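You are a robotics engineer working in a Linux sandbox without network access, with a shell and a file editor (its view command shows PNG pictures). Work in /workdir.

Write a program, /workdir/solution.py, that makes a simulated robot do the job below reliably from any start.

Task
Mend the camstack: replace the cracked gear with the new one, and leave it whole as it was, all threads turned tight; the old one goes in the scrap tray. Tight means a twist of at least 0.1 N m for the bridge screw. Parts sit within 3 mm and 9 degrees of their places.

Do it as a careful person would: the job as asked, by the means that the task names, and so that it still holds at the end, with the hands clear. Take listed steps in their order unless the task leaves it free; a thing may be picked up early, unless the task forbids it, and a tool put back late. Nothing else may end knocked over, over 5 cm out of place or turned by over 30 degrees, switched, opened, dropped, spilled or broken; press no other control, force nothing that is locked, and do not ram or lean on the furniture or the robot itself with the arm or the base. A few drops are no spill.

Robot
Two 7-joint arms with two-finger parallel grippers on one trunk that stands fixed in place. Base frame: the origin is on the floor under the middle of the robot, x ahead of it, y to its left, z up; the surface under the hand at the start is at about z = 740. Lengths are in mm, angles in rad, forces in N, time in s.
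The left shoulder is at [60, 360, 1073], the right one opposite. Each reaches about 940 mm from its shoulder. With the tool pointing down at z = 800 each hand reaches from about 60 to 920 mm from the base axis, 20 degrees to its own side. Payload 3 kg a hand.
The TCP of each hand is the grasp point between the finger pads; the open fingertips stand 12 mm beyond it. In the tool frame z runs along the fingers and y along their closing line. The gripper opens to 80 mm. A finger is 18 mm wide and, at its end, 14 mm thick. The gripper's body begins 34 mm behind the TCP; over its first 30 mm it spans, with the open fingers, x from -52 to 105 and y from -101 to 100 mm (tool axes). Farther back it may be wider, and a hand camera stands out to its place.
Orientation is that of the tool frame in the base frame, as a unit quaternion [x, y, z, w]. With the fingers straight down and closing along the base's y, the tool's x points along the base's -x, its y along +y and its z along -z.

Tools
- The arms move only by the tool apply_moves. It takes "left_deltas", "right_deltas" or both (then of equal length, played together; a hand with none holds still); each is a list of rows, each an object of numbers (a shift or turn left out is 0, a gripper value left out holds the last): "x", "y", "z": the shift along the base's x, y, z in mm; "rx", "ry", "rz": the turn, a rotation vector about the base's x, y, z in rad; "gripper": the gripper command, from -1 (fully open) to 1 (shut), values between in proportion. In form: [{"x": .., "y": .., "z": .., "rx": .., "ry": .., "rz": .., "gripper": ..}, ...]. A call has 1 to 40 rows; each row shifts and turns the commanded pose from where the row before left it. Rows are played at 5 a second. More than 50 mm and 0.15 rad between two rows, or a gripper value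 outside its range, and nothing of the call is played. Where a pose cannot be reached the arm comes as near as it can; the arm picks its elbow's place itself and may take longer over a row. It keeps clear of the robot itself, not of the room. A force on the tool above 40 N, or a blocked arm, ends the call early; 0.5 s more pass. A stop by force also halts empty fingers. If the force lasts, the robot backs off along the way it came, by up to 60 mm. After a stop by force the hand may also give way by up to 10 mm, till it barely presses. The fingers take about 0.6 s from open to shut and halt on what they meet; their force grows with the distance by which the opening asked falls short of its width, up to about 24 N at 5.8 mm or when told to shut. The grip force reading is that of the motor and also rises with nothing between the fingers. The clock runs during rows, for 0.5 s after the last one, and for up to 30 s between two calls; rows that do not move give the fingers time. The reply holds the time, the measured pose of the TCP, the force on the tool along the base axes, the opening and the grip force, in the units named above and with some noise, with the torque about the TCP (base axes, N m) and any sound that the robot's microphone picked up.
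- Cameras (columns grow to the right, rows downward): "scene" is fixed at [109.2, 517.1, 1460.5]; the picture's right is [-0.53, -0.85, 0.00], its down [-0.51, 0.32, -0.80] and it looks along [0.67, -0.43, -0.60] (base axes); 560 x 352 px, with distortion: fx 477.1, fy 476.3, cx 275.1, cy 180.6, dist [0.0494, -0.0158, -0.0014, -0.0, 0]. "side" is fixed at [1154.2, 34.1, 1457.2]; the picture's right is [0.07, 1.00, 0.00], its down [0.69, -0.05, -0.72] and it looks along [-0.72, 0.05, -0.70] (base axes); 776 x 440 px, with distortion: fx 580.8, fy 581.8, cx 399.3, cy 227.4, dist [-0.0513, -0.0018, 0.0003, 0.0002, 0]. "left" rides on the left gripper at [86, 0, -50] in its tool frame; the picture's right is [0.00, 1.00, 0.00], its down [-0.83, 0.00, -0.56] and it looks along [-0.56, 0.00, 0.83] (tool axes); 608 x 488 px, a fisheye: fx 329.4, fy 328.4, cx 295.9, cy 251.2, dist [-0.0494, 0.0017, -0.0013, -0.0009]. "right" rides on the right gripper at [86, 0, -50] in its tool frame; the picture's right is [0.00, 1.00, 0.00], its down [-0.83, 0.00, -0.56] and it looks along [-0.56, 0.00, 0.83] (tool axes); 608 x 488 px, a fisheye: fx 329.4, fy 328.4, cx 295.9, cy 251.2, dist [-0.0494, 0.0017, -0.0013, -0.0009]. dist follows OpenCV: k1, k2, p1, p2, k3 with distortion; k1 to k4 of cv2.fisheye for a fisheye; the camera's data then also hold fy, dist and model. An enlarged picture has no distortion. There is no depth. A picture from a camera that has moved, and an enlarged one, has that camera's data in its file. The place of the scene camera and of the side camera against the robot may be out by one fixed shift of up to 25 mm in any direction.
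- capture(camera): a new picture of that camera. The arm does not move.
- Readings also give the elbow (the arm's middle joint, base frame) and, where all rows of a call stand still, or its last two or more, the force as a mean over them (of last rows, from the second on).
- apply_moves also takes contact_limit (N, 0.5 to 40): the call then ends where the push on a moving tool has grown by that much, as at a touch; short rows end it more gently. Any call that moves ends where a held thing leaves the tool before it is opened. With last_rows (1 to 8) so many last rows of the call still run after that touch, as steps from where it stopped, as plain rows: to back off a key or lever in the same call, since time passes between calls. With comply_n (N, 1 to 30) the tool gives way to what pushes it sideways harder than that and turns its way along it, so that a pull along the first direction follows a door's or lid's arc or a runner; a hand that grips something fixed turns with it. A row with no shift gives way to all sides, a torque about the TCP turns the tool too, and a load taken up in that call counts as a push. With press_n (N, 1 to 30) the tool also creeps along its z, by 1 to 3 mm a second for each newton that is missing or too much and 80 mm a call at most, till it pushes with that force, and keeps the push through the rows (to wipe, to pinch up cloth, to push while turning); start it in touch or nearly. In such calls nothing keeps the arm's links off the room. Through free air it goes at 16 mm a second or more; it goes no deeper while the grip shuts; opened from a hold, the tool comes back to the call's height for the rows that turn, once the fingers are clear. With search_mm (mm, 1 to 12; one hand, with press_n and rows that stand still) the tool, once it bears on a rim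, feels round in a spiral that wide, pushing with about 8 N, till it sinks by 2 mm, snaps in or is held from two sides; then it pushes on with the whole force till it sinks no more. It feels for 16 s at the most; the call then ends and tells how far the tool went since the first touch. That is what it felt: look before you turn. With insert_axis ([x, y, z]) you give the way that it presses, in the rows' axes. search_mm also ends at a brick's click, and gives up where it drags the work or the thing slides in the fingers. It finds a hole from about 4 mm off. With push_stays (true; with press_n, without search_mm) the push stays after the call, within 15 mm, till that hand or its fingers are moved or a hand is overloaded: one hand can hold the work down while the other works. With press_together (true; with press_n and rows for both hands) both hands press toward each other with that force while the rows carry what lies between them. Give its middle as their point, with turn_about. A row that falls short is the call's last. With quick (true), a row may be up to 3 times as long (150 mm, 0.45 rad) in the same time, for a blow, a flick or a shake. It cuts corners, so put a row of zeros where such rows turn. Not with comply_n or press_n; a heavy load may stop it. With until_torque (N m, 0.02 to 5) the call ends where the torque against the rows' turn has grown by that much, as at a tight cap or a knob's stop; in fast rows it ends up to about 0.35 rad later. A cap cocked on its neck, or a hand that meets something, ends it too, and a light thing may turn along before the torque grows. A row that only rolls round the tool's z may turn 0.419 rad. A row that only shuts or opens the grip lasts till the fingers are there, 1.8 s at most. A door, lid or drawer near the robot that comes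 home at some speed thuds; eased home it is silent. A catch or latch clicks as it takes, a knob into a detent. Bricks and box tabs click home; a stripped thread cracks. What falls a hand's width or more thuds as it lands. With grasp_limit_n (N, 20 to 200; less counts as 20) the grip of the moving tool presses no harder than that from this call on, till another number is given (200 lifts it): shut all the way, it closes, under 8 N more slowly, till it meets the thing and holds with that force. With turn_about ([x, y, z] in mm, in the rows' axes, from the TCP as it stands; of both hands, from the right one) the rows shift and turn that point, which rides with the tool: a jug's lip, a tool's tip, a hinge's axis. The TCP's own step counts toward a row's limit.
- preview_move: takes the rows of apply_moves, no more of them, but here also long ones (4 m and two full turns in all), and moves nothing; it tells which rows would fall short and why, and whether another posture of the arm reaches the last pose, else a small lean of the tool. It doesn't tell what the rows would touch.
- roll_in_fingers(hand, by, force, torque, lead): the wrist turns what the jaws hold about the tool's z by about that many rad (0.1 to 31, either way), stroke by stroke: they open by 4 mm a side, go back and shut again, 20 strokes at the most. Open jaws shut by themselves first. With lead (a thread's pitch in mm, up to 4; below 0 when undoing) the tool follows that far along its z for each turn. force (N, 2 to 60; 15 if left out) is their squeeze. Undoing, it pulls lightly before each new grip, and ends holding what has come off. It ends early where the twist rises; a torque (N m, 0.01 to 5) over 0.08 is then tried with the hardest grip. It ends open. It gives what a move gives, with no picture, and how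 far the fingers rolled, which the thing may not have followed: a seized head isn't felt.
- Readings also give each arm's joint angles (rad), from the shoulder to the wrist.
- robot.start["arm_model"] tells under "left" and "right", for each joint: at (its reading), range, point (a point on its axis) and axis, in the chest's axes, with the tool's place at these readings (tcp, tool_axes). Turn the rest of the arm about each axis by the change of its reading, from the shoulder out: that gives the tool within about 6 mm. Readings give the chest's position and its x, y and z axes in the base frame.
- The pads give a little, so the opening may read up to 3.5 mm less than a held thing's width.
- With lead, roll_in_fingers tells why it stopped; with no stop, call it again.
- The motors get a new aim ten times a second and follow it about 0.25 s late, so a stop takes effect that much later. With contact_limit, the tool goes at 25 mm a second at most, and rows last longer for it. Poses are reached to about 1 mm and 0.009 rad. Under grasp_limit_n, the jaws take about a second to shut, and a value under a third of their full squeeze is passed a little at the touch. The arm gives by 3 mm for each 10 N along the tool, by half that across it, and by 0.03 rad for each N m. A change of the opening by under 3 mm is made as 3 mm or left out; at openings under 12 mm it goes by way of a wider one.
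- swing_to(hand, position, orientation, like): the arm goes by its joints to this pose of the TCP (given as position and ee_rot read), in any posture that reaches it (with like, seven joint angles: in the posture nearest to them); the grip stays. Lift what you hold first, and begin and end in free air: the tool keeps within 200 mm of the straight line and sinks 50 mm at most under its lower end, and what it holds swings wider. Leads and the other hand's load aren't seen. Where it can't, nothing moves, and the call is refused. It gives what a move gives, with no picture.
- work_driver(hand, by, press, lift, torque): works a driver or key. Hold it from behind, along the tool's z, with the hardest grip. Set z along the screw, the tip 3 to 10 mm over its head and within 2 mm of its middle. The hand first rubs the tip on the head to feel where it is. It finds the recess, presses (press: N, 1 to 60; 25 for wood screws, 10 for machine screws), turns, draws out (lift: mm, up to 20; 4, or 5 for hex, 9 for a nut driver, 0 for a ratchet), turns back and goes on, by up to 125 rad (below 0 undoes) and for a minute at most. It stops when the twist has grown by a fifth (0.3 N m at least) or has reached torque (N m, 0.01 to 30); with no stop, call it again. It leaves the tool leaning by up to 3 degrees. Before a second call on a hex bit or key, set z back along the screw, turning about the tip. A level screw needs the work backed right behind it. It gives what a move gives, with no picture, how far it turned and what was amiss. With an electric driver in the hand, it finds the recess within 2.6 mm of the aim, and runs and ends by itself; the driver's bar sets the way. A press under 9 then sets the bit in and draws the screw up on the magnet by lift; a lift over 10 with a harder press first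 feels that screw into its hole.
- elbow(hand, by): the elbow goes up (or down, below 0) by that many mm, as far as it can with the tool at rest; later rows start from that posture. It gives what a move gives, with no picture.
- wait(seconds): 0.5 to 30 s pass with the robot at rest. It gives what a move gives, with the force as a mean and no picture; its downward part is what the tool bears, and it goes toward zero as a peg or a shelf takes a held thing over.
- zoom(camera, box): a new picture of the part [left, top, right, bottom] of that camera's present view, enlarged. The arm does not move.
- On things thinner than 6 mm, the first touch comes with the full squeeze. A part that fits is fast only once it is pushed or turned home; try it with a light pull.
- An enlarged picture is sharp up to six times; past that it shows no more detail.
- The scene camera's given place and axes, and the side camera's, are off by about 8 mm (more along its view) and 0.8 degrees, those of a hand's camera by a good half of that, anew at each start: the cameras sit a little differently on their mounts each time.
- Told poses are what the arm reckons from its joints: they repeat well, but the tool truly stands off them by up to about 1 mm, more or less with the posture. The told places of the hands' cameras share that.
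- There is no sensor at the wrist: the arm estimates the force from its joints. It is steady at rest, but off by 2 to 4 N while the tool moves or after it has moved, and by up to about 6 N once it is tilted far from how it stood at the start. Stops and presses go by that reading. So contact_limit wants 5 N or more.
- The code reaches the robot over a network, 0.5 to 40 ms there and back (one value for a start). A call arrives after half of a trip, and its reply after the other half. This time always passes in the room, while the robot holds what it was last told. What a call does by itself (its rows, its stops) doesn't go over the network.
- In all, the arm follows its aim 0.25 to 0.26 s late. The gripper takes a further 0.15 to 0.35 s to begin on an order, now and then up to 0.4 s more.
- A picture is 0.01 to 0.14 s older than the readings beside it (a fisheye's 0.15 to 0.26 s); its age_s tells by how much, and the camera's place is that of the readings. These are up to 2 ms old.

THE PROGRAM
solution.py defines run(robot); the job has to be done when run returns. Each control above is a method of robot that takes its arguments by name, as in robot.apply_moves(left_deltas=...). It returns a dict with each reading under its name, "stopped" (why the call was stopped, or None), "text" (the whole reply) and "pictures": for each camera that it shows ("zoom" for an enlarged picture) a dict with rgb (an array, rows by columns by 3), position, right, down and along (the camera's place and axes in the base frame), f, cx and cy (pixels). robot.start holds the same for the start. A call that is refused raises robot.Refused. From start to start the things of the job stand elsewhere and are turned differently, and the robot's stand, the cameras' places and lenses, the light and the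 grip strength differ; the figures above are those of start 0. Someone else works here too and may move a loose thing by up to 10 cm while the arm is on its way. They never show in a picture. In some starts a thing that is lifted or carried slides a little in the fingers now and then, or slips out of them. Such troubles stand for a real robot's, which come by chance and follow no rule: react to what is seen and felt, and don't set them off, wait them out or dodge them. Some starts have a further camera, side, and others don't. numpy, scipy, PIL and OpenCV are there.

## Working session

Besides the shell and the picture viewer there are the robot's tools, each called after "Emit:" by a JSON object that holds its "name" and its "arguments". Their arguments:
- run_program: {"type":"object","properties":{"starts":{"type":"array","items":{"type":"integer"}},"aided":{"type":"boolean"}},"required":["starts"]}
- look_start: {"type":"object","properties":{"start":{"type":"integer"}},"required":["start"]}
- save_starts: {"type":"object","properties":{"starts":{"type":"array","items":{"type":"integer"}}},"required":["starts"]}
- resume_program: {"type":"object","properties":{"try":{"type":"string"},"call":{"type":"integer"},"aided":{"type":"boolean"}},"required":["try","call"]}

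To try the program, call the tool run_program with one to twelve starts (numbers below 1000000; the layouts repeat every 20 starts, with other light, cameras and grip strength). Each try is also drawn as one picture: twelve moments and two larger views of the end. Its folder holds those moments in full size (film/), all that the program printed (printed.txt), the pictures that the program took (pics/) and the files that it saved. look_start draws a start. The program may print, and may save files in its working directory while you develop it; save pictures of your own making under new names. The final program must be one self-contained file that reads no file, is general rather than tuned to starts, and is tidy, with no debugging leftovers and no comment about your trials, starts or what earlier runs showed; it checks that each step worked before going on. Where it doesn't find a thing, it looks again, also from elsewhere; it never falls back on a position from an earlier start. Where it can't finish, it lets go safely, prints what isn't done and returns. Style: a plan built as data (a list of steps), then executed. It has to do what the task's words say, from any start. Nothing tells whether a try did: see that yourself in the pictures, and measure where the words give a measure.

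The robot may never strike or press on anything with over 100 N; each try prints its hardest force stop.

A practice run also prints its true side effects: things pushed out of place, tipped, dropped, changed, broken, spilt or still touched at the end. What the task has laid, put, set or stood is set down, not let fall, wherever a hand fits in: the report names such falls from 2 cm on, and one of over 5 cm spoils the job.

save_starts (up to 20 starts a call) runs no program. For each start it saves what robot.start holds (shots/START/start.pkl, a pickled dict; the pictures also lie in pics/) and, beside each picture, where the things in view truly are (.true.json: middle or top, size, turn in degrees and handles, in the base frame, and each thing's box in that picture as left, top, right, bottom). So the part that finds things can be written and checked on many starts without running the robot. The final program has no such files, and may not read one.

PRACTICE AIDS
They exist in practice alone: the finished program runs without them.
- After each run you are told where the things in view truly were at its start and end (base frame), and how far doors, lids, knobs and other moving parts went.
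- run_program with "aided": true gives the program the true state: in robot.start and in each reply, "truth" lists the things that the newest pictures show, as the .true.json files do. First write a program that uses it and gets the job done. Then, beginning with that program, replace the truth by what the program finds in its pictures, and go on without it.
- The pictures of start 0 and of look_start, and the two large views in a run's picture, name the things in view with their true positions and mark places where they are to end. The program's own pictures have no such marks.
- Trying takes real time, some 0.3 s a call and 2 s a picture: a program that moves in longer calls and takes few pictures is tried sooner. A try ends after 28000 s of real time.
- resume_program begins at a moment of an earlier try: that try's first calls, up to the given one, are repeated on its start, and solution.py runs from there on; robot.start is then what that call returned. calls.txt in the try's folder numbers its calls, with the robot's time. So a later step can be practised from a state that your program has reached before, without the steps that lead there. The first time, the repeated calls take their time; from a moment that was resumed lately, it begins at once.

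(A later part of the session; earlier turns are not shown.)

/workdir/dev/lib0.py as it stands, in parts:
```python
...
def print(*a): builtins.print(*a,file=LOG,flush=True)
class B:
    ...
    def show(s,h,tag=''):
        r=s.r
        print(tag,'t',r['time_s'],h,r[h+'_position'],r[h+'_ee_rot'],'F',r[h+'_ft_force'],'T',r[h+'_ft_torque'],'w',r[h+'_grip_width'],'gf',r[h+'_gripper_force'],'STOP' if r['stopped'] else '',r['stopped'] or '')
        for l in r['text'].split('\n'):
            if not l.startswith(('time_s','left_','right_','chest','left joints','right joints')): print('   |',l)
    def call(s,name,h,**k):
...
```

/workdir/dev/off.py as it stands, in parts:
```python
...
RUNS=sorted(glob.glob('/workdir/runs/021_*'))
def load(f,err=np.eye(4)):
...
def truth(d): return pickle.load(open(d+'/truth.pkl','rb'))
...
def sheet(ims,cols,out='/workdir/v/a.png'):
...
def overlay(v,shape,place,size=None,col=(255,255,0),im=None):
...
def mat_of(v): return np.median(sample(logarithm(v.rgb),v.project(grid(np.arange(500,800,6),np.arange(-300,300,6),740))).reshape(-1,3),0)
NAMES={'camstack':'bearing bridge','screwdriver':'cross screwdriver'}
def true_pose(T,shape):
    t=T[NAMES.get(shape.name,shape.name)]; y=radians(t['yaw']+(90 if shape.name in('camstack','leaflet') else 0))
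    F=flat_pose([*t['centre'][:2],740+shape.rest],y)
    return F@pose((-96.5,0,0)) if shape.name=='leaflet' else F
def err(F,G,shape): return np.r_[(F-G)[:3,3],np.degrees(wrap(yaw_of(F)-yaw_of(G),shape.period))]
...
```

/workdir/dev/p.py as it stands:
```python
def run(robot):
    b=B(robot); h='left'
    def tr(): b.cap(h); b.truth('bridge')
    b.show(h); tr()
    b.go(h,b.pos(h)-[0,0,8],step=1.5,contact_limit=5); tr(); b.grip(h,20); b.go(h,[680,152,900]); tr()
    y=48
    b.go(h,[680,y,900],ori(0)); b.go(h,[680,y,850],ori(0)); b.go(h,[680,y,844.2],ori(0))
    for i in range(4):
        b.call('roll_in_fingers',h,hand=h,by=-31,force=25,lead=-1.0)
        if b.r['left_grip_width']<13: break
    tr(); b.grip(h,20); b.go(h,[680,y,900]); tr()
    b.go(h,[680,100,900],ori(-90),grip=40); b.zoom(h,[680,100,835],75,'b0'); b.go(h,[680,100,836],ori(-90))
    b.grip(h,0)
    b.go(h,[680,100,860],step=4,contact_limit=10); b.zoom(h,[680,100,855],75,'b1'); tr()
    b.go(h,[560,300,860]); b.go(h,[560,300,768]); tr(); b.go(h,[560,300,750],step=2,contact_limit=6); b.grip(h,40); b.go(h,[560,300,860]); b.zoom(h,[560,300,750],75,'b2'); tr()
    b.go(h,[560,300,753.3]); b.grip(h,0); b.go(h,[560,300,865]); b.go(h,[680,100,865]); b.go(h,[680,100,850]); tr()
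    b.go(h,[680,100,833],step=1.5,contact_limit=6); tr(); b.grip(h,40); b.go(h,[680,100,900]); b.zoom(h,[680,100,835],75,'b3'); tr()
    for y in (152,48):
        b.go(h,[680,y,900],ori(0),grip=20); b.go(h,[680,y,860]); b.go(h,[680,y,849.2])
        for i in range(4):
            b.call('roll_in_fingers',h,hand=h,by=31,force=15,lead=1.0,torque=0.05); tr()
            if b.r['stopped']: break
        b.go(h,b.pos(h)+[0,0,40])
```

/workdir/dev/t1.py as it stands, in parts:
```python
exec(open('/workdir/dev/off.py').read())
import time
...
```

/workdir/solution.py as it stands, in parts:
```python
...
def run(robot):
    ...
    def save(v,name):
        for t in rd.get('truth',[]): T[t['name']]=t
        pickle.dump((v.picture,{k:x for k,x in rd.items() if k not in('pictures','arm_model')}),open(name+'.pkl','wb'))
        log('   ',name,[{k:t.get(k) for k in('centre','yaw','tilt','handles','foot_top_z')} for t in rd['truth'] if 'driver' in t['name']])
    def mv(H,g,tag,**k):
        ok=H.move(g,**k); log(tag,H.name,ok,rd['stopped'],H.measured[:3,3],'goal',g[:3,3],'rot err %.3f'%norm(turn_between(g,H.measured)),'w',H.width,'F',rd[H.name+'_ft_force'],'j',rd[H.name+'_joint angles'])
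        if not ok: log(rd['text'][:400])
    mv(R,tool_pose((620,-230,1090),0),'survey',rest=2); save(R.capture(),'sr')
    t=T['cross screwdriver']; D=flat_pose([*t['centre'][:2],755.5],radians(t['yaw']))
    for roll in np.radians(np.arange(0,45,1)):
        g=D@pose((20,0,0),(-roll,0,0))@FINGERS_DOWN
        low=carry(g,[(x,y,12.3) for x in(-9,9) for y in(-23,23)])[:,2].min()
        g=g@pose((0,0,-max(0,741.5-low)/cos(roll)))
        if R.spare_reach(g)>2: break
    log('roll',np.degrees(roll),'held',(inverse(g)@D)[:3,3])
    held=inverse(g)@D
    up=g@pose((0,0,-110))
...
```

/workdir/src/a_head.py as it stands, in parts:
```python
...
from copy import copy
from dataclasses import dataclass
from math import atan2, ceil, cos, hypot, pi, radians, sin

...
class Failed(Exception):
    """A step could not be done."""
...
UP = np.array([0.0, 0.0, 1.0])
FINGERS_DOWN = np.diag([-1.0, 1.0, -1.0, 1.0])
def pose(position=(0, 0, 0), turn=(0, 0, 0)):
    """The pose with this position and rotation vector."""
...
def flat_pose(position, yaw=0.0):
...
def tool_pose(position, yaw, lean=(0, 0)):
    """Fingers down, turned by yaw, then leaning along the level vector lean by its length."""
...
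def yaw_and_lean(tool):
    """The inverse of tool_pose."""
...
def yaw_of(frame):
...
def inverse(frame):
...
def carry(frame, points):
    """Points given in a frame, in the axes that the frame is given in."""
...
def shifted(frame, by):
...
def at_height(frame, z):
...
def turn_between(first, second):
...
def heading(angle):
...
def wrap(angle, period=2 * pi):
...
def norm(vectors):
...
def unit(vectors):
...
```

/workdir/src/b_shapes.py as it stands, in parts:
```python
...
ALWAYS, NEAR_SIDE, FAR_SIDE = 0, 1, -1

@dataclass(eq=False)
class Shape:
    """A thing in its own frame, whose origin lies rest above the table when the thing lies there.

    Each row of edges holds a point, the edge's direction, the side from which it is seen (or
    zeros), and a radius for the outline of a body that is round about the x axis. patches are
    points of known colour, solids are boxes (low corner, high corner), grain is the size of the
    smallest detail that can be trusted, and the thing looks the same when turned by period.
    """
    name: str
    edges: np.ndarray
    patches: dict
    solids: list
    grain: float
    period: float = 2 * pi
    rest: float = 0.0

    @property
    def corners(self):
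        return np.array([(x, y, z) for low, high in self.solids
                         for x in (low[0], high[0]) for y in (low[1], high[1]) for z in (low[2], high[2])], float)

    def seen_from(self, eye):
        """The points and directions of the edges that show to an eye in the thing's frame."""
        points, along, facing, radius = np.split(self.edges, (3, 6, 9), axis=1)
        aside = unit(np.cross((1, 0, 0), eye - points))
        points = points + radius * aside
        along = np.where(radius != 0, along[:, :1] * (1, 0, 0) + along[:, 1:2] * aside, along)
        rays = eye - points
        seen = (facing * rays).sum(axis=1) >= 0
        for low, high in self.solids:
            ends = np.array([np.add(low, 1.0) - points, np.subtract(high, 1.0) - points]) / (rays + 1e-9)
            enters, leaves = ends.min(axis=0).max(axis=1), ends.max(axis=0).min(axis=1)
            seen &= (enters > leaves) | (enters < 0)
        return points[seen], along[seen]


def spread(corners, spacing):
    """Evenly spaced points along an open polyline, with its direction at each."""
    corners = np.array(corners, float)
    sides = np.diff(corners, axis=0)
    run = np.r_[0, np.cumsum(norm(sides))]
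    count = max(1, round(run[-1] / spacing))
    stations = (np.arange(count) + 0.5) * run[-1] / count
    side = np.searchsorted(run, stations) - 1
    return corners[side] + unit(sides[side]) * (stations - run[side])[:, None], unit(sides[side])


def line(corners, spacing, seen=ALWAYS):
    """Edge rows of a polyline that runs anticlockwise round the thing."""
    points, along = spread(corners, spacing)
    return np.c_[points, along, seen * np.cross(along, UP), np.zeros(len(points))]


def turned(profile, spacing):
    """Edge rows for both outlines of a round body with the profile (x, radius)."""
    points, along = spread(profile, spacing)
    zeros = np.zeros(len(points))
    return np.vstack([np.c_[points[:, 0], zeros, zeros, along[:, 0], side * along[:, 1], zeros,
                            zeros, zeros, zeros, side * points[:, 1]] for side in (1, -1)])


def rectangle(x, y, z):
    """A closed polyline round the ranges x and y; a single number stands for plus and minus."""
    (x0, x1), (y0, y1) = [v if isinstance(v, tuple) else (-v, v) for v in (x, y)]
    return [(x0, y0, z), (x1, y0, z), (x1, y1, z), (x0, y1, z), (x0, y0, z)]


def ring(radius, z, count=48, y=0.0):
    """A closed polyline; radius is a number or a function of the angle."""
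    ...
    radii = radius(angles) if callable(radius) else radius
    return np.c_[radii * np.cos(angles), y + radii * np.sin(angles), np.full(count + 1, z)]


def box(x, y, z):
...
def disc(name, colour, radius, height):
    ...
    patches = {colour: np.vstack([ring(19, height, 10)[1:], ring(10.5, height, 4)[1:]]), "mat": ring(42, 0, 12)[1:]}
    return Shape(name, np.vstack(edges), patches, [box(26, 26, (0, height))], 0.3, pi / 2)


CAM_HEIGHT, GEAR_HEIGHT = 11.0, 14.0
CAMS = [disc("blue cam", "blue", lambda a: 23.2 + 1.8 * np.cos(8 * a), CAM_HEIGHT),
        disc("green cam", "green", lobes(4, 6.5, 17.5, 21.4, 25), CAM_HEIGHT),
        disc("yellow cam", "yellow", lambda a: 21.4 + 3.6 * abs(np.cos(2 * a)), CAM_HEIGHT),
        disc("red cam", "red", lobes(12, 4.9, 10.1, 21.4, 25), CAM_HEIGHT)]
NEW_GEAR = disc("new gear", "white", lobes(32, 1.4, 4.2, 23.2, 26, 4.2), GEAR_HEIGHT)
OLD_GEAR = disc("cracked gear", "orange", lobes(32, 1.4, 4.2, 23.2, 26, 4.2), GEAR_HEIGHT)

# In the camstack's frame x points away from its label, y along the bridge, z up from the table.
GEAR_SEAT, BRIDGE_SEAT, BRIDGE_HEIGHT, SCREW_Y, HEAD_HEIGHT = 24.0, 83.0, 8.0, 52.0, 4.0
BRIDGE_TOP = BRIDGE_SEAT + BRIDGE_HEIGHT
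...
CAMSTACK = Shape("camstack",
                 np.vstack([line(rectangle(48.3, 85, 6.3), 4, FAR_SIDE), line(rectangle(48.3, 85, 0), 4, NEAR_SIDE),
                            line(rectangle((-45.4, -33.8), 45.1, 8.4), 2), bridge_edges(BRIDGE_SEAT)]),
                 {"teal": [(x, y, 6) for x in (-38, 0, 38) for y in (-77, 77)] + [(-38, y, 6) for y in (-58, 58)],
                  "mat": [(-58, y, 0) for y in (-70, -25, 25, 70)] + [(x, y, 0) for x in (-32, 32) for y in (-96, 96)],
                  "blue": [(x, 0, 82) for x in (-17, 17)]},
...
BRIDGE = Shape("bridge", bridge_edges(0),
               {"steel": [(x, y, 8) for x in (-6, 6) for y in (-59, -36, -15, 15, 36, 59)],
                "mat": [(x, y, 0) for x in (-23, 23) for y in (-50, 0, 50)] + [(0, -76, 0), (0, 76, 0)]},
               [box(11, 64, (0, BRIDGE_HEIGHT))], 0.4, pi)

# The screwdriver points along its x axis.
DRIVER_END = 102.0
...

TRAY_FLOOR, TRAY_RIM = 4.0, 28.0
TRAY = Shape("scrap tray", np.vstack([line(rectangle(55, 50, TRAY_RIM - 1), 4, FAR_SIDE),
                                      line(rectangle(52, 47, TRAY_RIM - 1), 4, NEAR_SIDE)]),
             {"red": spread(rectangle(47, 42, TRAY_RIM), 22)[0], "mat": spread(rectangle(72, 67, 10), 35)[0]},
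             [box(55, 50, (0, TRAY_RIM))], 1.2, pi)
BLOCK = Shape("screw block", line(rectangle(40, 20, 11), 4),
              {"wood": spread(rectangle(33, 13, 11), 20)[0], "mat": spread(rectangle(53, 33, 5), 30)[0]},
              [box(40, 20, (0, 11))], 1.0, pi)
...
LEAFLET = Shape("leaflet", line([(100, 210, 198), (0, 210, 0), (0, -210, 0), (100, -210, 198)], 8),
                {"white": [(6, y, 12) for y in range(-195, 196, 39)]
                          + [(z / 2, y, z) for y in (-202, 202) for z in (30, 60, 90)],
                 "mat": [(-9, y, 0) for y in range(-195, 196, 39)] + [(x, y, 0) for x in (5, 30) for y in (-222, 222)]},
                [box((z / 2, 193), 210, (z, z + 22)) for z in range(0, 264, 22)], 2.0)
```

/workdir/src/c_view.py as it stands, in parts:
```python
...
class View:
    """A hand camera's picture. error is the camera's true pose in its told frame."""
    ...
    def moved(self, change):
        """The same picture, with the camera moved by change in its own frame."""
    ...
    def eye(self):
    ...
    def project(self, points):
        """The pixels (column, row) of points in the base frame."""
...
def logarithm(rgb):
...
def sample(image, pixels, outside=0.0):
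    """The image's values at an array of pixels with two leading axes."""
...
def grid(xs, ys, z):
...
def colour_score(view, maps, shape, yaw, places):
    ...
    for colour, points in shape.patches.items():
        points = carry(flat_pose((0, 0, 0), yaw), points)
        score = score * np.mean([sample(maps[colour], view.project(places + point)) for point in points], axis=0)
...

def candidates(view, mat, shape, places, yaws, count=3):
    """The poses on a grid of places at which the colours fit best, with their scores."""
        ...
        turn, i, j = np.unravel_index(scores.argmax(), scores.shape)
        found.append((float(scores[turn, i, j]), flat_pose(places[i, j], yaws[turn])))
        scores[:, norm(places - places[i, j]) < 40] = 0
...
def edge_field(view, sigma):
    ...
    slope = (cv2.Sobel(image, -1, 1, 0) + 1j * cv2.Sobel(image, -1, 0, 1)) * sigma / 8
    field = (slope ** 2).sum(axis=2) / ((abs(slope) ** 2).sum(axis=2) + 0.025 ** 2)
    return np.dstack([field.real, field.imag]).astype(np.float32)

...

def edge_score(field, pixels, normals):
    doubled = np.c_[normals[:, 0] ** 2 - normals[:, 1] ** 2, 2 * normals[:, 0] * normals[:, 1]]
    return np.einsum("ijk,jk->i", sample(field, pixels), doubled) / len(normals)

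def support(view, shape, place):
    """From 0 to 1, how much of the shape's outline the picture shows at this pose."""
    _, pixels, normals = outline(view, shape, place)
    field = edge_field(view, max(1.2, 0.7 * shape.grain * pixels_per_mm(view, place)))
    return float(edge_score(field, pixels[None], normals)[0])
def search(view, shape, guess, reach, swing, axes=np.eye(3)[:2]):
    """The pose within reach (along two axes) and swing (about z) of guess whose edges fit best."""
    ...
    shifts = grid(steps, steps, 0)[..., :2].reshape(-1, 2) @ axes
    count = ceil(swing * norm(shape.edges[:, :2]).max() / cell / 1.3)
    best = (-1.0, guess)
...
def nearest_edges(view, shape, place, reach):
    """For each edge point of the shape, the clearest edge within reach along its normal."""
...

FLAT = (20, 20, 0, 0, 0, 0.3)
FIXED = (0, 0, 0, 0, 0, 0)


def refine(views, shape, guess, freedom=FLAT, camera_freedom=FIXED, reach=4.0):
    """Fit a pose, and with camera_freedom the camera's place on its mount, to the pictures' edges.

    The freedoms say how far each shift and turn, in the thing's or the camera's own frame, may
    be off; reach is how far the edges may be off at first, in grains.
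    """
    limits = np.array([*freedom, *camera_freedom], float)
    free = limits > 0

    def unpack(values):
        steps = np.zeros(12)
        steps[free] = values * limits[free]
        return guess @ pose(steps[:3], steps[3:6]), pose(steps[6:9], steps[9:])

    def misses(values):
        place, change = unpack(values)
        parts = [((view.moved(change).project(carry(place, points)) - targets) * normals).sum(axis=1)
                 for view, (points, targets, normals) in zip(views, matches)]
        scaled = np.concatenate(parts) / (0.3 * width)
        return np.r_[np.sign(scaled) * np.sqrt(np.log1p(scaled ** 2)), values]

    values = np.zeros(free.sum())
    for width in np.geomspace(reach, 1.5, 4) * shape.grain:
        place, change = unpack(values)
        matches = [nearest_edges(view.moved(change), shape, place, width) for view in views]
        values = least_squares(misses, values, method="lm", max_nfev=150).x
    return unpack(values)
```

View /workdir/v/a.png

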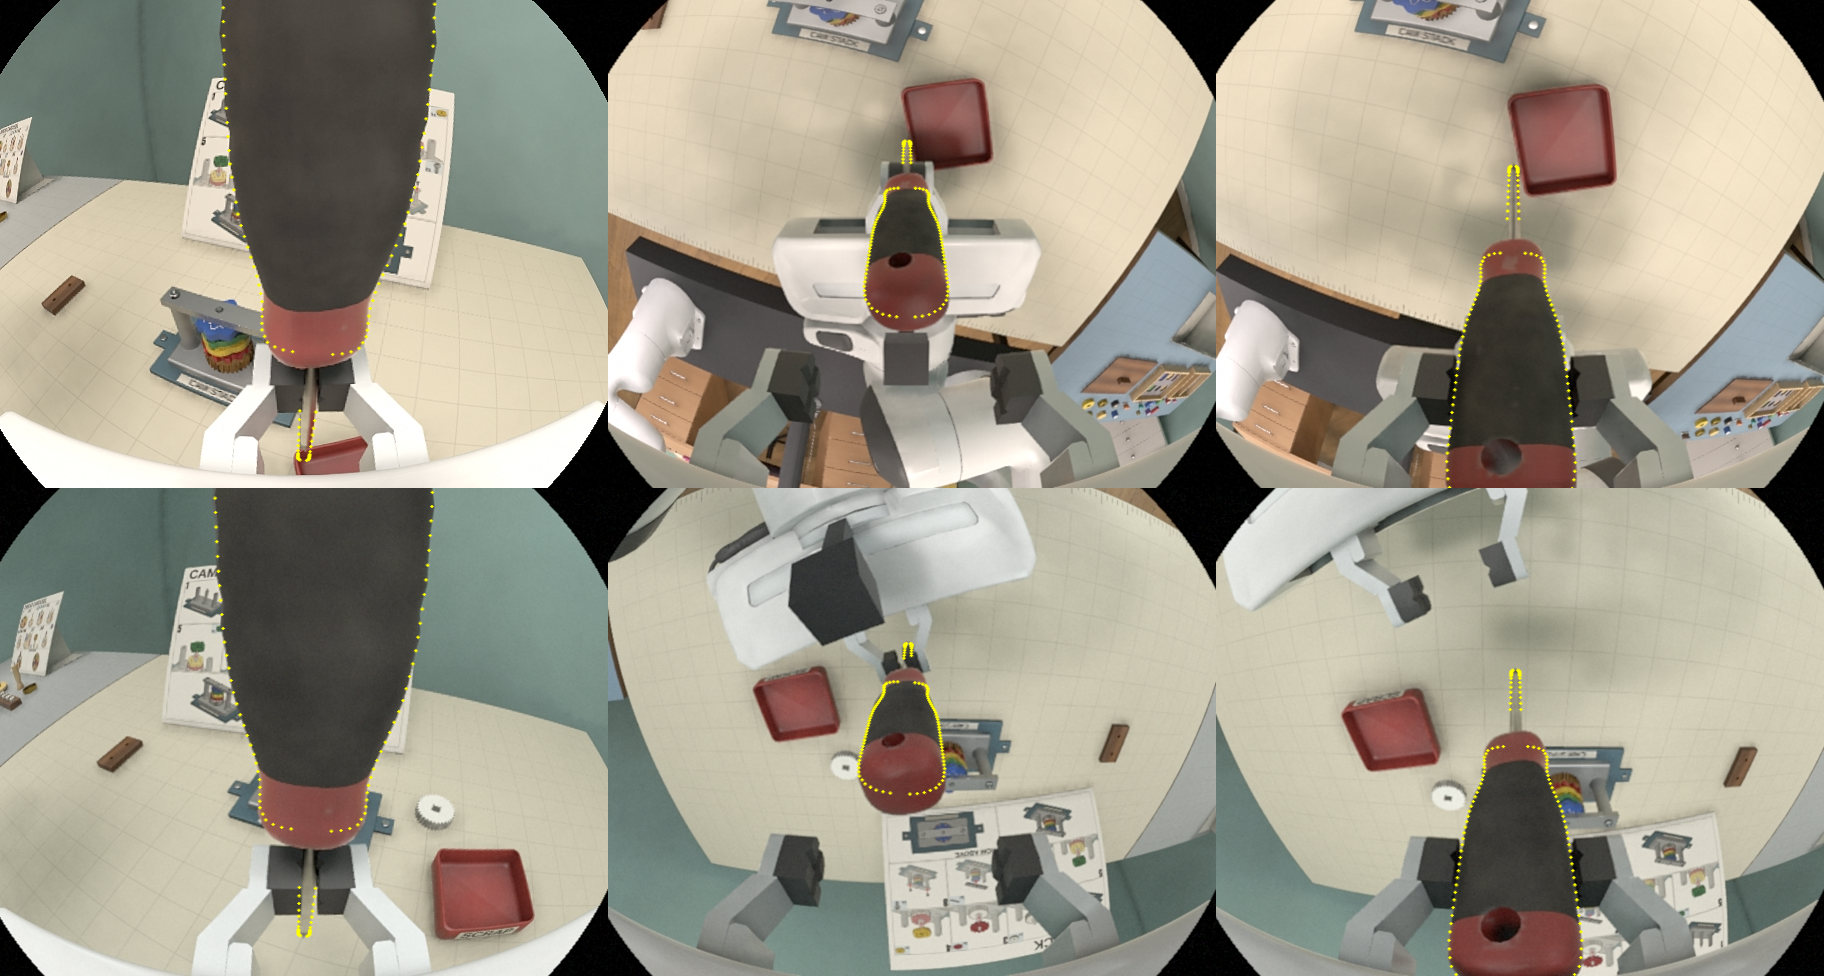

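```bash
cd /workdir
python3 - <<'E'
s=open('src/b_shapes.py').read()
a=s.index('@dataclass(eq=False)\nclass Shape'); b=s.index('def spread(')
s=s[:a]+'''@dataclass(eq=False)
class Shape:
    """A thing in its own frame.

    Each row of edges holds a point, the edge's direction, and the side from which it is seen (or
    zeros). Each row of profile holds x, radius and direction of a body that is round about the x
    axis. patches are points of known colour and solids are boxes (low corner, high corner).
    """
    name: str
    edges: np.ndarray
    patches: dict
    solids: list
    grain: float                # the smallest detail that can be trusted
    period: float = 2 * pi      # it looks the same when turned by this
    yaw_step: float = 0.17      # its colours tell its yaw to about this
    profile: np.ndarray = None
    lying: np.ndarray = field(default_factory=pose)   # its pose on the table

    @property
    def corners(self):
        return np.array([(x, y, z) for low, high in self.solids
                         for x in (low[0], high[0]) for y in (low[1], high[1]) for z in (low[2], high[2])], float)

    def seen_from(self, eye):
        """The points and directions of the edges that show to an eye in the thing's frame."""
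        edges = self.edges if self.profile is None else np.vstack([self.edges, contour(self.profile, eye)])
        points, along, facing = np.split(edges, 3, axis=1)
        rays = eye - points
        seen = (facing * rays).sum(axis=1) >= 0
        for low, high in self.solids:
            ends = np.array([np.add(low, 1.0) - points, np.subtract(high, 1.0) - points]) / (rays + 1e-9)
            enters, leaves = ends.min(axis=0).max(axis=1), ends.max(axis=0).min(axis=1)
            seen &= (enters > leaves) | (enters < 0)
        return points[seen], along[seen]


def contour(profile, eye):
    """Edge rows for the outline that a round body shows to an eye."""
    x, radius, dx, dr = np.split(profile, 4, axis=1)
    axis, toward = np.array([1.0, 0, 0]), unit(eye * (0, 1, 1))
    cosine = (radius + dr / dx * (eye[0] - x)) / (eye @ toward)
    sine = np.sqrt(np.maximum(1 - cosine ** 2, 0))
    rows = []
    for side in (1, -1):
        outward = cosine * toward + side * sine * np.cross(axis, toward)
        points = x * axis + radius * outward
        along = unit(np.cross(dx * outward - dr * axis, eye - points))
        rows.append(np.c_[points, along, 0 * points][sine[:, 0] > 0])
    return np.vstack(rows)


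'''+s[b:]
a=s.index('def line('); b=s.index('def rectangle(')
s=s[:a]+'''def line(corners, spacing, seen=ALWAYS):
    """Edge rows of a polyline that runs anticlockwise round the thing."""
    points, along = spread(corners, spacing)
    return np.c_[points, along, seen * np.cross(along, UP)]


def turned(corners, spacing):
    """Profile rows of a polyline of (x, radius)."""
    points = spread(corners, spacing)[0]
    return np.c_[points, unit(np.gradient(points, axis=0))]


def band(x, radius, spacing):
    """Edge rows of a border between two colours that runs round the x axis."""
    rows = line(ring(radius, x), spacing, NEAR_SIDE)
    return np.roll(rows.reshape(-1, 3, 3), 1, axis=2).reshape(-1, 9)


'''+s[b:]
s=s.replace('''def ring(radius, z, count=48, y=0.0):''','''def ring(radius, z, count=48):''').replace('y + radii * np.sin','radii * np.sin')
s=s.replace("[box(26, 26, (0, height))], 0.3, pi / 2)","[box(26, 26, (0, height))], 0.3, pi / 2, pi / 2)")
a=s.index('# The screwdriver points'); b=s.index('TRAY_FLOOR')
s=s[:a]+'''# The screwdriver points along its x axis, and lies on its handle with the tip down.
DRIVER_END = 102.0
HANDLE = [(-102, 2), (-101, 7.5), (-98, 12), (-93, 15), (-86, 16), (-48, 16), (-38, 15.3), (-23, 12.5), (-16, 12),
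          (-7, 12.8), (-2, 11.8), (0.6, 9), (1.5, 4)]
BIT = [(88, 2.8), (97.5, 2.8), (100, 2), (102, 0.3)]
DRIVER = Shape("screwdriver", np.vstack([band(-23.3, 12.5, 2), band(88, 2.8, 1.5)]),
               {"black": [(x, y, 8) for x in (-75, -55, -35) for y in (-5, 5)],
                "red": [(x, y, 6) for x in (-96, -15, -5) for y in (-5, 5)],
                "mat": [(x, y, -15) for x in (-75, -10, 30) for y in (-32, 32)]},
               [box((-102, 1.5), 17, 16), box((1.5, 102), 3, 3)], 1.0, yaw_step=0.12,
               profile=np.vstack([turned(HANDLE, 1.8), turned([(10, 2.8), (88, 2.8)], 8), turned(BIT, 1.5)]),
               lying=pose((0, 0, 13.5), (0, 0.07, 0)))
DRIVER_TIP = Shape("tip of the screwdriver", band(88, 2.8, 0.4), {}, [box((60, 102), 3, 3)], 0.25,
                   profile=np.vstack([turned([(60, 2.8), (88, 2.8)], 2), turned(BIT, 0.6)]))

'''+s[b:]
s=s.replace('''             [box(55, 50, (0, TRAY_RIM))], 1.2, pi)''','''             [box(55, 50, (0, 2))] + [box(55, y, (0, TRAY_RIM)) for y in ((-50, -47), (47, 50))]
             + [box(x, 50, (0, TRAY_RIM)) for x in ((-55, -52), (52, 55))], 1.2, pi, pi)''')
s=s.replace("for z in range(0, 264, 22)], 2.0)","for z in range(0, 264, 22)], 2.0, yaw_step=0.07)")
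open('src/b_shapes.py','w').write(s)

s=open('src/a_head.py').read()
s=s.replace("from dataclasses import dataclass\n","from dataclasses import dataclass, field\n")
open('src/a_head.py','w').write(s)

s=open('src/c_view.py').read()
s=s.replace("points = carry(flat_pose((0, 0, 0), yaw), points)","points = carry(flat_pose((0, 0, 0), yaw) @ shape.lying, points)")
s=s.replace("flat_pose(places[i, j], yaws[turn])))","flat_pose(places[i, j], yaws[turn]) @ shape.lying))")
s=s.replace("count = ceil(swing * norm(shape.edges[:, :2]).max() / cell / 1.3)","count = ceil(swing * abs(shape.corners[:, :2]).max() / cell / 1.3)")
s=s.replace("    field = (slope ** 2)","    edges = (slope ** 2)").replace("[field.real, field.imag]","[edges.real, edges.imag]")
s=s.replace("def edge_score(field,","def edge_score(edges,").replace("sample(field, pixels)","sample(edges, pixels)").replace("    field = edge_field","    edges = edge_field").replace("edge_score(field,","edge_score(edges,")
open('src/c_view.py','w').write(s)
s=open('dev/off.py').read()
s=s.replace("F=flat_pose([*t['centre'][:2],740+shape.rest],y)","F=flat_pose([*t['centre'][:2],740],y)@shape.lying")
open('dev/off.py','w').write(s)
E
cat > dev/t2.py <<'E'
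exec(open('/workdir/dev/off.py').read())
C=pickle.load(open('/workdir/v/cal.pkl','rb')); ims=[]
for d in RUNS:
    T=truth(d); G=true_pose(T,DRIVER); _,e,_,er=C[d]
    v=load(f'{d}/driver',er); p=refine([v],DRIVER,search(v,DRIVER,G,12,0.12))[0]
    print(d[-7:],(inverse(G)@p)[:2,3],err(p,G,DRIVER)[3].round(1),'%.2f'%support(v,DRIVER,p),end=' | ')
    for shape in (LEAFLET,BLOCK):
        if shape.name not in T: continue
        G=true_pose(T,shape); v=load(f'{d}/sl',e)
        pl=grid(np.arange(440,1000,6),np.arange(-480,520,6),740)
        sc,g=candidates(v,mat_of(v),shape,pl,np.arange(-0.5,0.5,0.07) if shape is LEAFLET else np.arange(0,pi,.17),1)[0]
        p=refine([v],shape,search(v,shape,g,20,0.1))[0]
        print('%.2f'%sc,err(p,G,shape)[[0,1,3]],'%.2f'%support(v,shape,p),end=' ')
    print()
for s,d in ((11,'runs/022_start11'),(10,'runs/022_start10')):
    _,e,_,er=C[f'/workdir/runs/021_start{s}']
    for tag in ('grip','up','ho','back','up2','lover','lheld'):
        left=tag[0]=='l'; v=load(f'{d}/{tag}',e if left else er); r=v.readings
        tl=lambda n: pose(r[n+'_position'],Rotation.from_quat(r[n+'_ee_rot']).as_rotvec())
        if tag=='lheld': tool=tl('left'); g=tool@pose((0,0,68),(0,-pi/2,0))
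        else: tool=tl('right'); g=tool@inverse(pose((20,0,0 if s==11 else 5.4))@FINGERS_DOWN)
        p=g
        for rr in (6,3): p=refine([v],DRIVER,p,(5,5,8,0,0.1,0.1),reach=rr)[0]
        q=inverse(tool)@p; print(s,tag,'origin',q[:3,3],'axis deg',np.degrees(q[:3,0]),'tip',carry(q,(102,0,0)),'%.2f'%support(v,DRIVER,p))
        if tag in('ho','lover','lheld'): ims.append(overlay(v,DRIVER,p))
sheet(ims,3)
E
python3 dev/t2.py
```

```text
start10 [-2.6   1.07] -0.2 0.88 | 0.78 [  7.24 -22.66  -0.29] 0.49 0.64 [-6.11 -3.07  0.6 ] 0.92 
start11 [0.33 0.76] -0.8 0.87 | 0.84 [ 2.45  0.41 -0.59] 0.91 0.80 [-4.72 -5.01  0.14] 0.89 
start13 [-3.19 -0.56] -0.2 0.85 | 0.83 [ 2.92 -0.59  0.13] 0.91 0.70 [-6.12 -2.96  1.02] 0.91 
start15 [-0.49  1.76] -0.5 0.88 | 0.82 [ 4.2  -1.27 -0.31] 0.92 0.74 [-4.9  -4.93 -0.5 ] 0.83 
start16 [-2.21 -0.78] -0.5 0.84 | 0.81 [3.1  0.67 0.14] 0.84 0.78 [-3.92 -3.3  -0.32] 0.91 
start21 [-1.14  0.15] -0.4 0.88 | 0.86 [ 4.72 -1.11  0.23] 0.89 0.69 [-4.67 -2.04 -0.03] 0.93 
start23 [-1.1 -0.3] -0.9 0.84 | 0.81 [ 7.57 -2.53  0.4 ] 0.84 0.75 [-1.44 -6.07  0.35] 0.93 
start26 [-0.98 -0.16] -0.7 0.87 | 0.85 [ 9.35  0.42 -0.41] 0.88 0.72 [ 2.02 -1.53 -0.05] 0.93 
start34 [-1.45 -0.23] -0.1 0.86 | 0.84 [ 0.09 -1.31 -0.86] 0.79 0.69 [-5.84 -6.46  0.24] 0.86 
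start37 [-1.31 -0.1 ] -0.6 0.87 | 0.84 [ 0.49  2.13 -0.22] 0.85 0.79 [-3.15 -0.62 -0.01] 0.90 
start39 [0.15 1.02] 0.0 0.86 | 0.82 [ 5.96  1.84 -0.82] 0.86 0.80 [-1.73 -2.85  0.13] 0.84 
_start8 [-2.66  0.43] -0.4 0.81 | 0.81 [14.59  0.44 -0.12] 0.84 0.62 [-2.9  -5.41  0.64] 0.86 
11 grip origin [25.02  0.79  2.31] axis deg [-57.25  -0.34   2.15] tip [-76.91   0.19   6.13] 0.71
11 up origin [24.71  0.45  2.37] axis deg [-57.26  -0.33   2.07] tip [-77.22  -0.14   6.05] 0.71
11 ho origin [24.62  0.73  2.82] axis deg [-57.24  -0.4    2.5 ] tip [-77.28   0.02   7.27] 0.64
11 back origin [22.73  0.89  2.75] axis deg [-57.24  -0.13   2.6 ] tip [-79.17   0.66   7.38] 0.62
11 up2 origin [23.    0.55  1.91] axis deg [-57.26  -0.27   1.86] tip [-78.94   0.07   5.22] 0.70
11 lover origin [22.46  0.39  3.72] axis deg [-57.19   0.03   3.54] tip [-79.35   0.45  10.03] 0.86
11 lheld origin [ 3.2  -0.4  63.55] axis deg [ 2.65 -0.19 57.23] tip [  7.92  -0.74 165.44] 0.66
10 grip origin [25.65 -0.54  7.19] axis deg [-57.22   0.24   2.99] tip [-76.21  -0.1   12.51] 0.72
10 up origin [25.5  -0.71  7.59] axis deg [-57.22   0.05   3.04] tip [-76.36  -0.62  13.01] 0.71
10 ho origin [25.44 -0.14  6.82] axis deg [-57.23  -0.08   2.68] tip [-76.44  -0.28  11.59] 0.68
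10 back origin [25.26 -0.09  7.  ] axis deg [-57.25   0.03   2.4 ] tip [-76.65  -0.03  11.28] 0.69
10 up2 origin [25.63 -0.85  6.87] axis deg [-57.22  -0.02   2.95] tip [-76.23  -0.89  12.13] 0.68
10 lover origin [25.94 -0.21  6.72] axis deg [-57.17   0.03   3.86] tip [-75.82  -0.16  13.6 ] 0.68
10 lheld origin [ 0.62  1.18 62.99] axis deg [-1.41  0.44 57.28] tip [ -1.89   1.96 164.95] 0.67
```

```bash
cd /workdir; python3 - <<'E'
s=open('src/b_shapes.py').read()
s=s.replace("[box((z / 2, 193), 210, (z, z + 22))","[box((z / 2 - 5, 193), 212, (z, z + 22))")
s=s.replace("""            seen &= (enters > leaves) | (enters < 0)""","""            seen &= (enters > leaves) | (enters < 0)""")
open('src/b_shapes.py','w').write(s)

s=open('src/c_view.py').read()
a=s.index('FLAT = (20')
s=s[:a]+'''FLAT = (20, 20, 0, 0, 0, 0.3)
FIXED = (0, 0, 0, 0, 0, 0)


def refine(views, shape, guess, freedom=FLAT, camera_freedom=FIXED, camera_shift=(0, 0, 0), reach=4.0):
    """Fit a pose, and with camera_freedom the camera's place on its mount, to the pictures' edges.

    The freedoms say how far each shift and turn, in the thing's or the camera's own frame, may
    be off; reach is how far the edges may be off at first, in grains.
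    """
    limits = np.array([*freedom, *camera_freedom], float)
    free = limits > 0

    def unpack(values):
        steps = np.zeros(12)
        steps[free] = values * limits[free]
        return guess @ pose(steps[:3], steps[3:6]), pose(steps[6:9], steps[9:])

    def misses(values):
        place, change = unpack(values)
        parts = [((view.moved(change).project(carry(place, points)) - targets) * normals).sum(axis=1)
                 for view, (points, targets, normals) in zip(views, matches)]
        scaled = np.concatenate(parts) / (0.3 * width)
        return np.r_[np.sign(scaled) * np.sqrt(np.log1p(scaled ** 2)), values]

    values = np.r_[FIXED, camera_shift, 0, 0, 0][free] / limits[free]
    for width in np.geomspace(reach, 1.5, 3 + round(reach / 3)) * shape.grain:
        place, change = unpack(values)
        matches = [nearest_edges(view.moved(change), shape, place, width) for view in views]
        values = least_squares(misses, values, method="lm", max_nfev=150).x
    return unpack(values)


def calibration(views, guess, freedom):
    """The camstack's pose, and the error of the camera that took these pictures of it."""
    places = [refine([view], CAMSTACK, search(view, CAMSTACK, guess, 25, 0.1), (20, 20, 20, 0, 0, 0.3), reach=16)[0]
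              for view in views]
    matrix = np.vstack([np.c_[np.eye(3)[:, :2], -view.camera[:3, :3]] for view in views])
    shifts = np.linalg.lstsq(matrix, np.concatenate([(place - guess)[:3, 3] for place in places]), rcond=None)[0]
    guess = flat_pose(guess[:3, 3] + (*shifts[:2], 0), yaw_of(sum(places)))
    return refine(views, CAMSTACK, guess, freedom, (2, 2, 3, 0.002, 0.002, 0.001), shifts[2:], reach=18)
'''
open('src/c_view.py','w').write(s)
E
cat > src/d_hand.py <<'E'
# ---------------------------------------------------------------- the hands

FINGERTIP = 12.3     # beyond the TCP
PALM = 34.0          # behind the TCP
WRIST_BACK = 207.0   # the wrist's centre lies this far behind the TCP ...
WRIST_SIDE = 88.0    # ... and this far beside the tool's axis
ARM_LENGTH = 716.0   # from the shoulder to the wrist's centre, just short of full stretch
YAW_RANGE = radians(155)

HAND_BODY = np.vstack([spread(rectangle(x, y, z), 12)[0] for x, y, z in (
    (30, 100, -PALM), (15, 80, -PALM), (32, 102, -65), (32, 102, -95), ((-52, 0), 20, -45), ((0, 107), 22, -PALM),
    ((0, 110), 22, -75), (55, 55, -130), (55, 55, -170), (55, 55, -210), (55, 55, -260))])


def fingers(opening):
    """Points on the edges of both fingers, in the tool frame."""
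    side = spread([(0, FINGERTIP), (14, FINGERTIP), (15, -6), (26, -20), (27, -PALM)], 5)[0]
    return np.array([(x, sign * (opening / 2 + y), z) for x in (-9, 9) for sign in (-1, 1)
                     for y, z in [(0, FINGERTIP), (14, FINGERTIP), *side]])


class Hand:
    """One arm with its gripper and camera, and what it holds."""

    def __init__(self, robot, name, readings):
        self.robot, self.name, self.readings = robot, name, readings
        self.side = 1 if name == "left" else -1
        self.shoulder = np.add(readings["chest position"], (60, 360 * self.side, 0))
        self.lens = robot.start["pictures"][name]
        self.mount = inverse(self.tool) @ View(self.lens).told
        self.camera_error = np.eye(4)
        self.load = None     # the shape in the fingers,
        self.grip = None     # how it was taken,
        self.held = None     # and its pose in the tool frame

    @property
    def tool(self):
        turn = Rotation.from_quat(self.readings[self.name + "_ee_rot"]).as_rotvec()
        return pose(self.readings[self.name + "_position"], turn)

    @property
    def width(self):
        return self.readings[self.name + "_grip_width"]

    @property
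    def hull(self):
        """Points all over the hand and its load, in the tool frame."""
        load = [carry(self.held, self.load.corners)] if self.load else []
        return np.vstack([HAND_BODY, fingers(self.width), *load])

    def bearing(self, position):
        """The direction from the shoulder to a place."""
        return atan2(position[1] - self.shoulder[1], position[0] - self.shoulder[0])

    def easy_yaw(self, position):
        """The yaw at which the wrist is in the middle of its range."""
        return self.bearing(position) - self.side * pi / 4

    def wrist_angle(self, tool):
        return wrap(yaw_and_lean(tool)[0] - self.easy_yaw(tool[:3, 3]))

    def spare_reach(self, tool):
        wrist = carry(inverse(tool), self.shoulder) + UP * WRIST_BACK
        return ARM_LENGTH - hypot(norm(wrist[:2]) - WRIST_SIDE, wrist[2])

    def reaches(self, tool):
        return self.spare_reach(tool) >= 0 and abs(self.wrist_angle(tool)) <= YAW_RANGE

    def aimed(self, point, probe=(0, 0, 0), turn=0.0):
        """The pose that brings a point of the tool, probe, to point, as upright as the reach allows."""
        for lean in np.arange(0, 0.5, 0.005):
            tool = tool_pose((0, 0, 0), self.easy_yaw(point) + turn, lean * heading(self.bearing(point)))
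            tool = shifted(tool, point - carry(tool, probe))
            if self.spare_reach(tool) >= 0:
                break
        return tool

    def path(self, start, goal, step=45.0):
        """Poses along the straight line; the wrist turns the way that keeps it in its range."""
        ends = [np.r_[tool[:3, 3], self.easy_yaw(tool[:3, 3]) + self.wrist_angle(tool), yaw_and_lean(tool)[1]]
                for tool in (start, goal)]
        change = ends[1] - ends[0]
        count = max(1, ceil(norm(change[:3]) / step), ceil((abs(change[3]) + norm(change[4:])) / 0.14))
        return [tool_pose(p[:3], p[3], p[4:]) for p in np.linspace(*ends, count + 1)]

    def call(self, control, **arguments):
        reply = getattr(self.robot, control)(**arguments)
        self.readings.update(reply)
        return reply

    def play(self, rows, **options):
        return self.call("apply_moves", **{self.name + "_deltas": rows}, **options)

    def move(self, goal, step=45.0, opening=None, touch=None):
        """Go to goal. With touch (N), stop at a contact. Tells whether the hand got there."""
        path = self.path(self.tool, goal, step)
        rows = [dict(zip(("x", "y", "z", "rx", "ry", "rz"), map(float, (*(b - a)[:3, 3], *turn_between(a, b)))))
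                for a, b in zip(path, path[1:])] + ([] if touch else [{}])
        if opening is not None:
            rows[0]["gripper"] = 1 - opening / 40
        for first in range(0, len(rows), 40):
            if self.play(rows[first:first + 40], **({"contact_limit": touch} if touch else {}))["stopped"]:
                return False
        return norm((self.tool - goal)[:3, 3]) < 6 and norm(turn_between(goal, self.tool)) < 0.05

    def open_to(self, opening):
        self.play([{"gripper": 1 - opening / 40}, {}])

    def capture(self):
        return View(self.call("capture", camera=self.name)["pictures"][self.name], self.camera_error)

    def zoom(self, points, margin):
        """An enlarged picture of the points and of margin (mm) around them."""
        axes = dict(zip(("right", "down", "along", "position"), (self.tool @ self.mount)[:3].T))
        whole = View({**self.lens, **axes}, self.camera_error)
        pixels = whole.project(points)
        low, high = pixels.min(axis=0), pixels.max(axis=0)
        half = (high - low).max() / 2 + margin * self.lens["f"] / norm(points - whole.eye).min()
        if half > 200:
            return self.capture()
        half = max(half, 30)
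        centre = np.clip((low + high) / 2, half, np.array(self.lens["rgb"].shape[1::-1]) - half)
        box = [int(v) for v in (*(centre - half), *(centre + half))]
        return View(self.call("zoom", camera=self.name, box=box)["pictures"]["zoom"], self.camera_error)


# ---------------------------------------------------------------- ways to take the things

@dataclass(eq=False)
class Grip:
    """The tool's pose in a thing's frame, what the fingers read on it, and how wide they open for it."""
    tool: np.ndarray
    width: float
    opening: float


def side_grips(height, yaws, pitches, width, opening):
    """Grips on a flat thing. A pitch raises the camera's side, and the fingertips stay off the table."""
    return [Grip(flat_pose((0, 0, 1.8 + FINGERTIP * cos(pitch) + 9 * sin(pitch) if pitch else height), yaw)
                 @ pose(turn=(0, pitch, 0)) @ FINGERS_DOWN, width, opening)
            for pitch in np.radians(pitches) for yaw in np.radians(yaws)]


def driver_grips(xs, yaws, rolls, width, opening):
    """Grips across the lying screwdriver, drawn back till the fingertips stay off the table."""
    grips = []
    for roll, x, yaw in product(np.radians(rolls), xs, np.radians(yaws)):
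        tool = pose((x, 0, 0), (roll, 0, 0)) @ flat_pose((0, 0, 0), yaw) @ FINGERS_DOWN
        lowest = carry(DRIVER.lying @ tool, fingers(opening))[:, 2].min()
        grips.append(Grip(tool @ pose((0, 0, min(0, lowest - 1.2) / cos(roll))), width, opening))
    return grips


def grip_from_behind(height, width):
    """Takes a part that lies too deep on the shaft for the palm: leaning, between the two posts."""
    return Grip(tool_pose((-7, 0, height), pi, (radians(40), 0)), width, width + 5.5)


GEAR_WIDTH, CAM_WIDTH, BRIDGE_WIDTH = 50.8, 48.7, 21.7
ALL_ROUND = range(0, 360, 15)
SHAFT_GRIPS = driver_grips([20], [0], [0], 5, 24) + driver_grips([20], [0], [6, -6, 12, -12, 17, -17], 5, 18)
FITTING_GRIPS = {NEW_GEAR: side_grips(19.5, ALL_ROUND, [0], GEAR_WIDTH, 64),
                 BRIDGE: side_grips(14.2, [-90], [0], BRIDGE_WIDTH, 38),
                 **{cam: side_grips(14.2, [-90], [0], CAM_WIDTH, 62) for cam in CAMS}}
ANY_GRIPS = {DRIVER: SHAFT_GRIPS + driver_grips([-55, -72], [0, 180], [0, 8, -8, 16, -16, 21, -21, 25, -25], 33, 44),
             BRIDGE: side_grips(14.2, [-90, 90], [0, 15, 30], BRIDGE_WIDTH, 38),
             **{gear: side_grips(19.5, ALL_ROUND, [0, 10, 20, 30, 40], GEAR_WIDTH, 64) for gear in (NEW_GEAR, OLD_GEAR)},
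             **{cam: side_grips(14.2, range(0, 360, 90), [0, 15, 30], CAM_WIDTH, 62) for cam in CAMS}}


E
cat > src/e_worker.py <<'E'
# ---------------------------------------------------------------- finding and moving things

WORK_AREA = (np.arange(420, 1010, 5), np.arange(-500, 540, 5))
LOOKOUTS = [("left", (590, 230, 1090), 0), ("right", (620, -230, 1090), 0), ("left", (680, 20, 1070), -90),
            ("right", (680, -120, 1070), 90), ("left", (520, 200, 1050), -160)]
HOVER = 90.0       # the hand looks at a thing from this far before it takes it
CARRY = 115.0      # on the way, everything stays this high over the table
SEEN = 0.6         # this much of an outline has to show


class Worker:
    """Finds things on the table, takes them and puts them down."""

    def __init__(self, robot):
        readings = dict(robot.start)
        self.left, self.right = self.hands = [Hand(robot, name, readings) for name in ("left", "right")]
        self.table = 740.0
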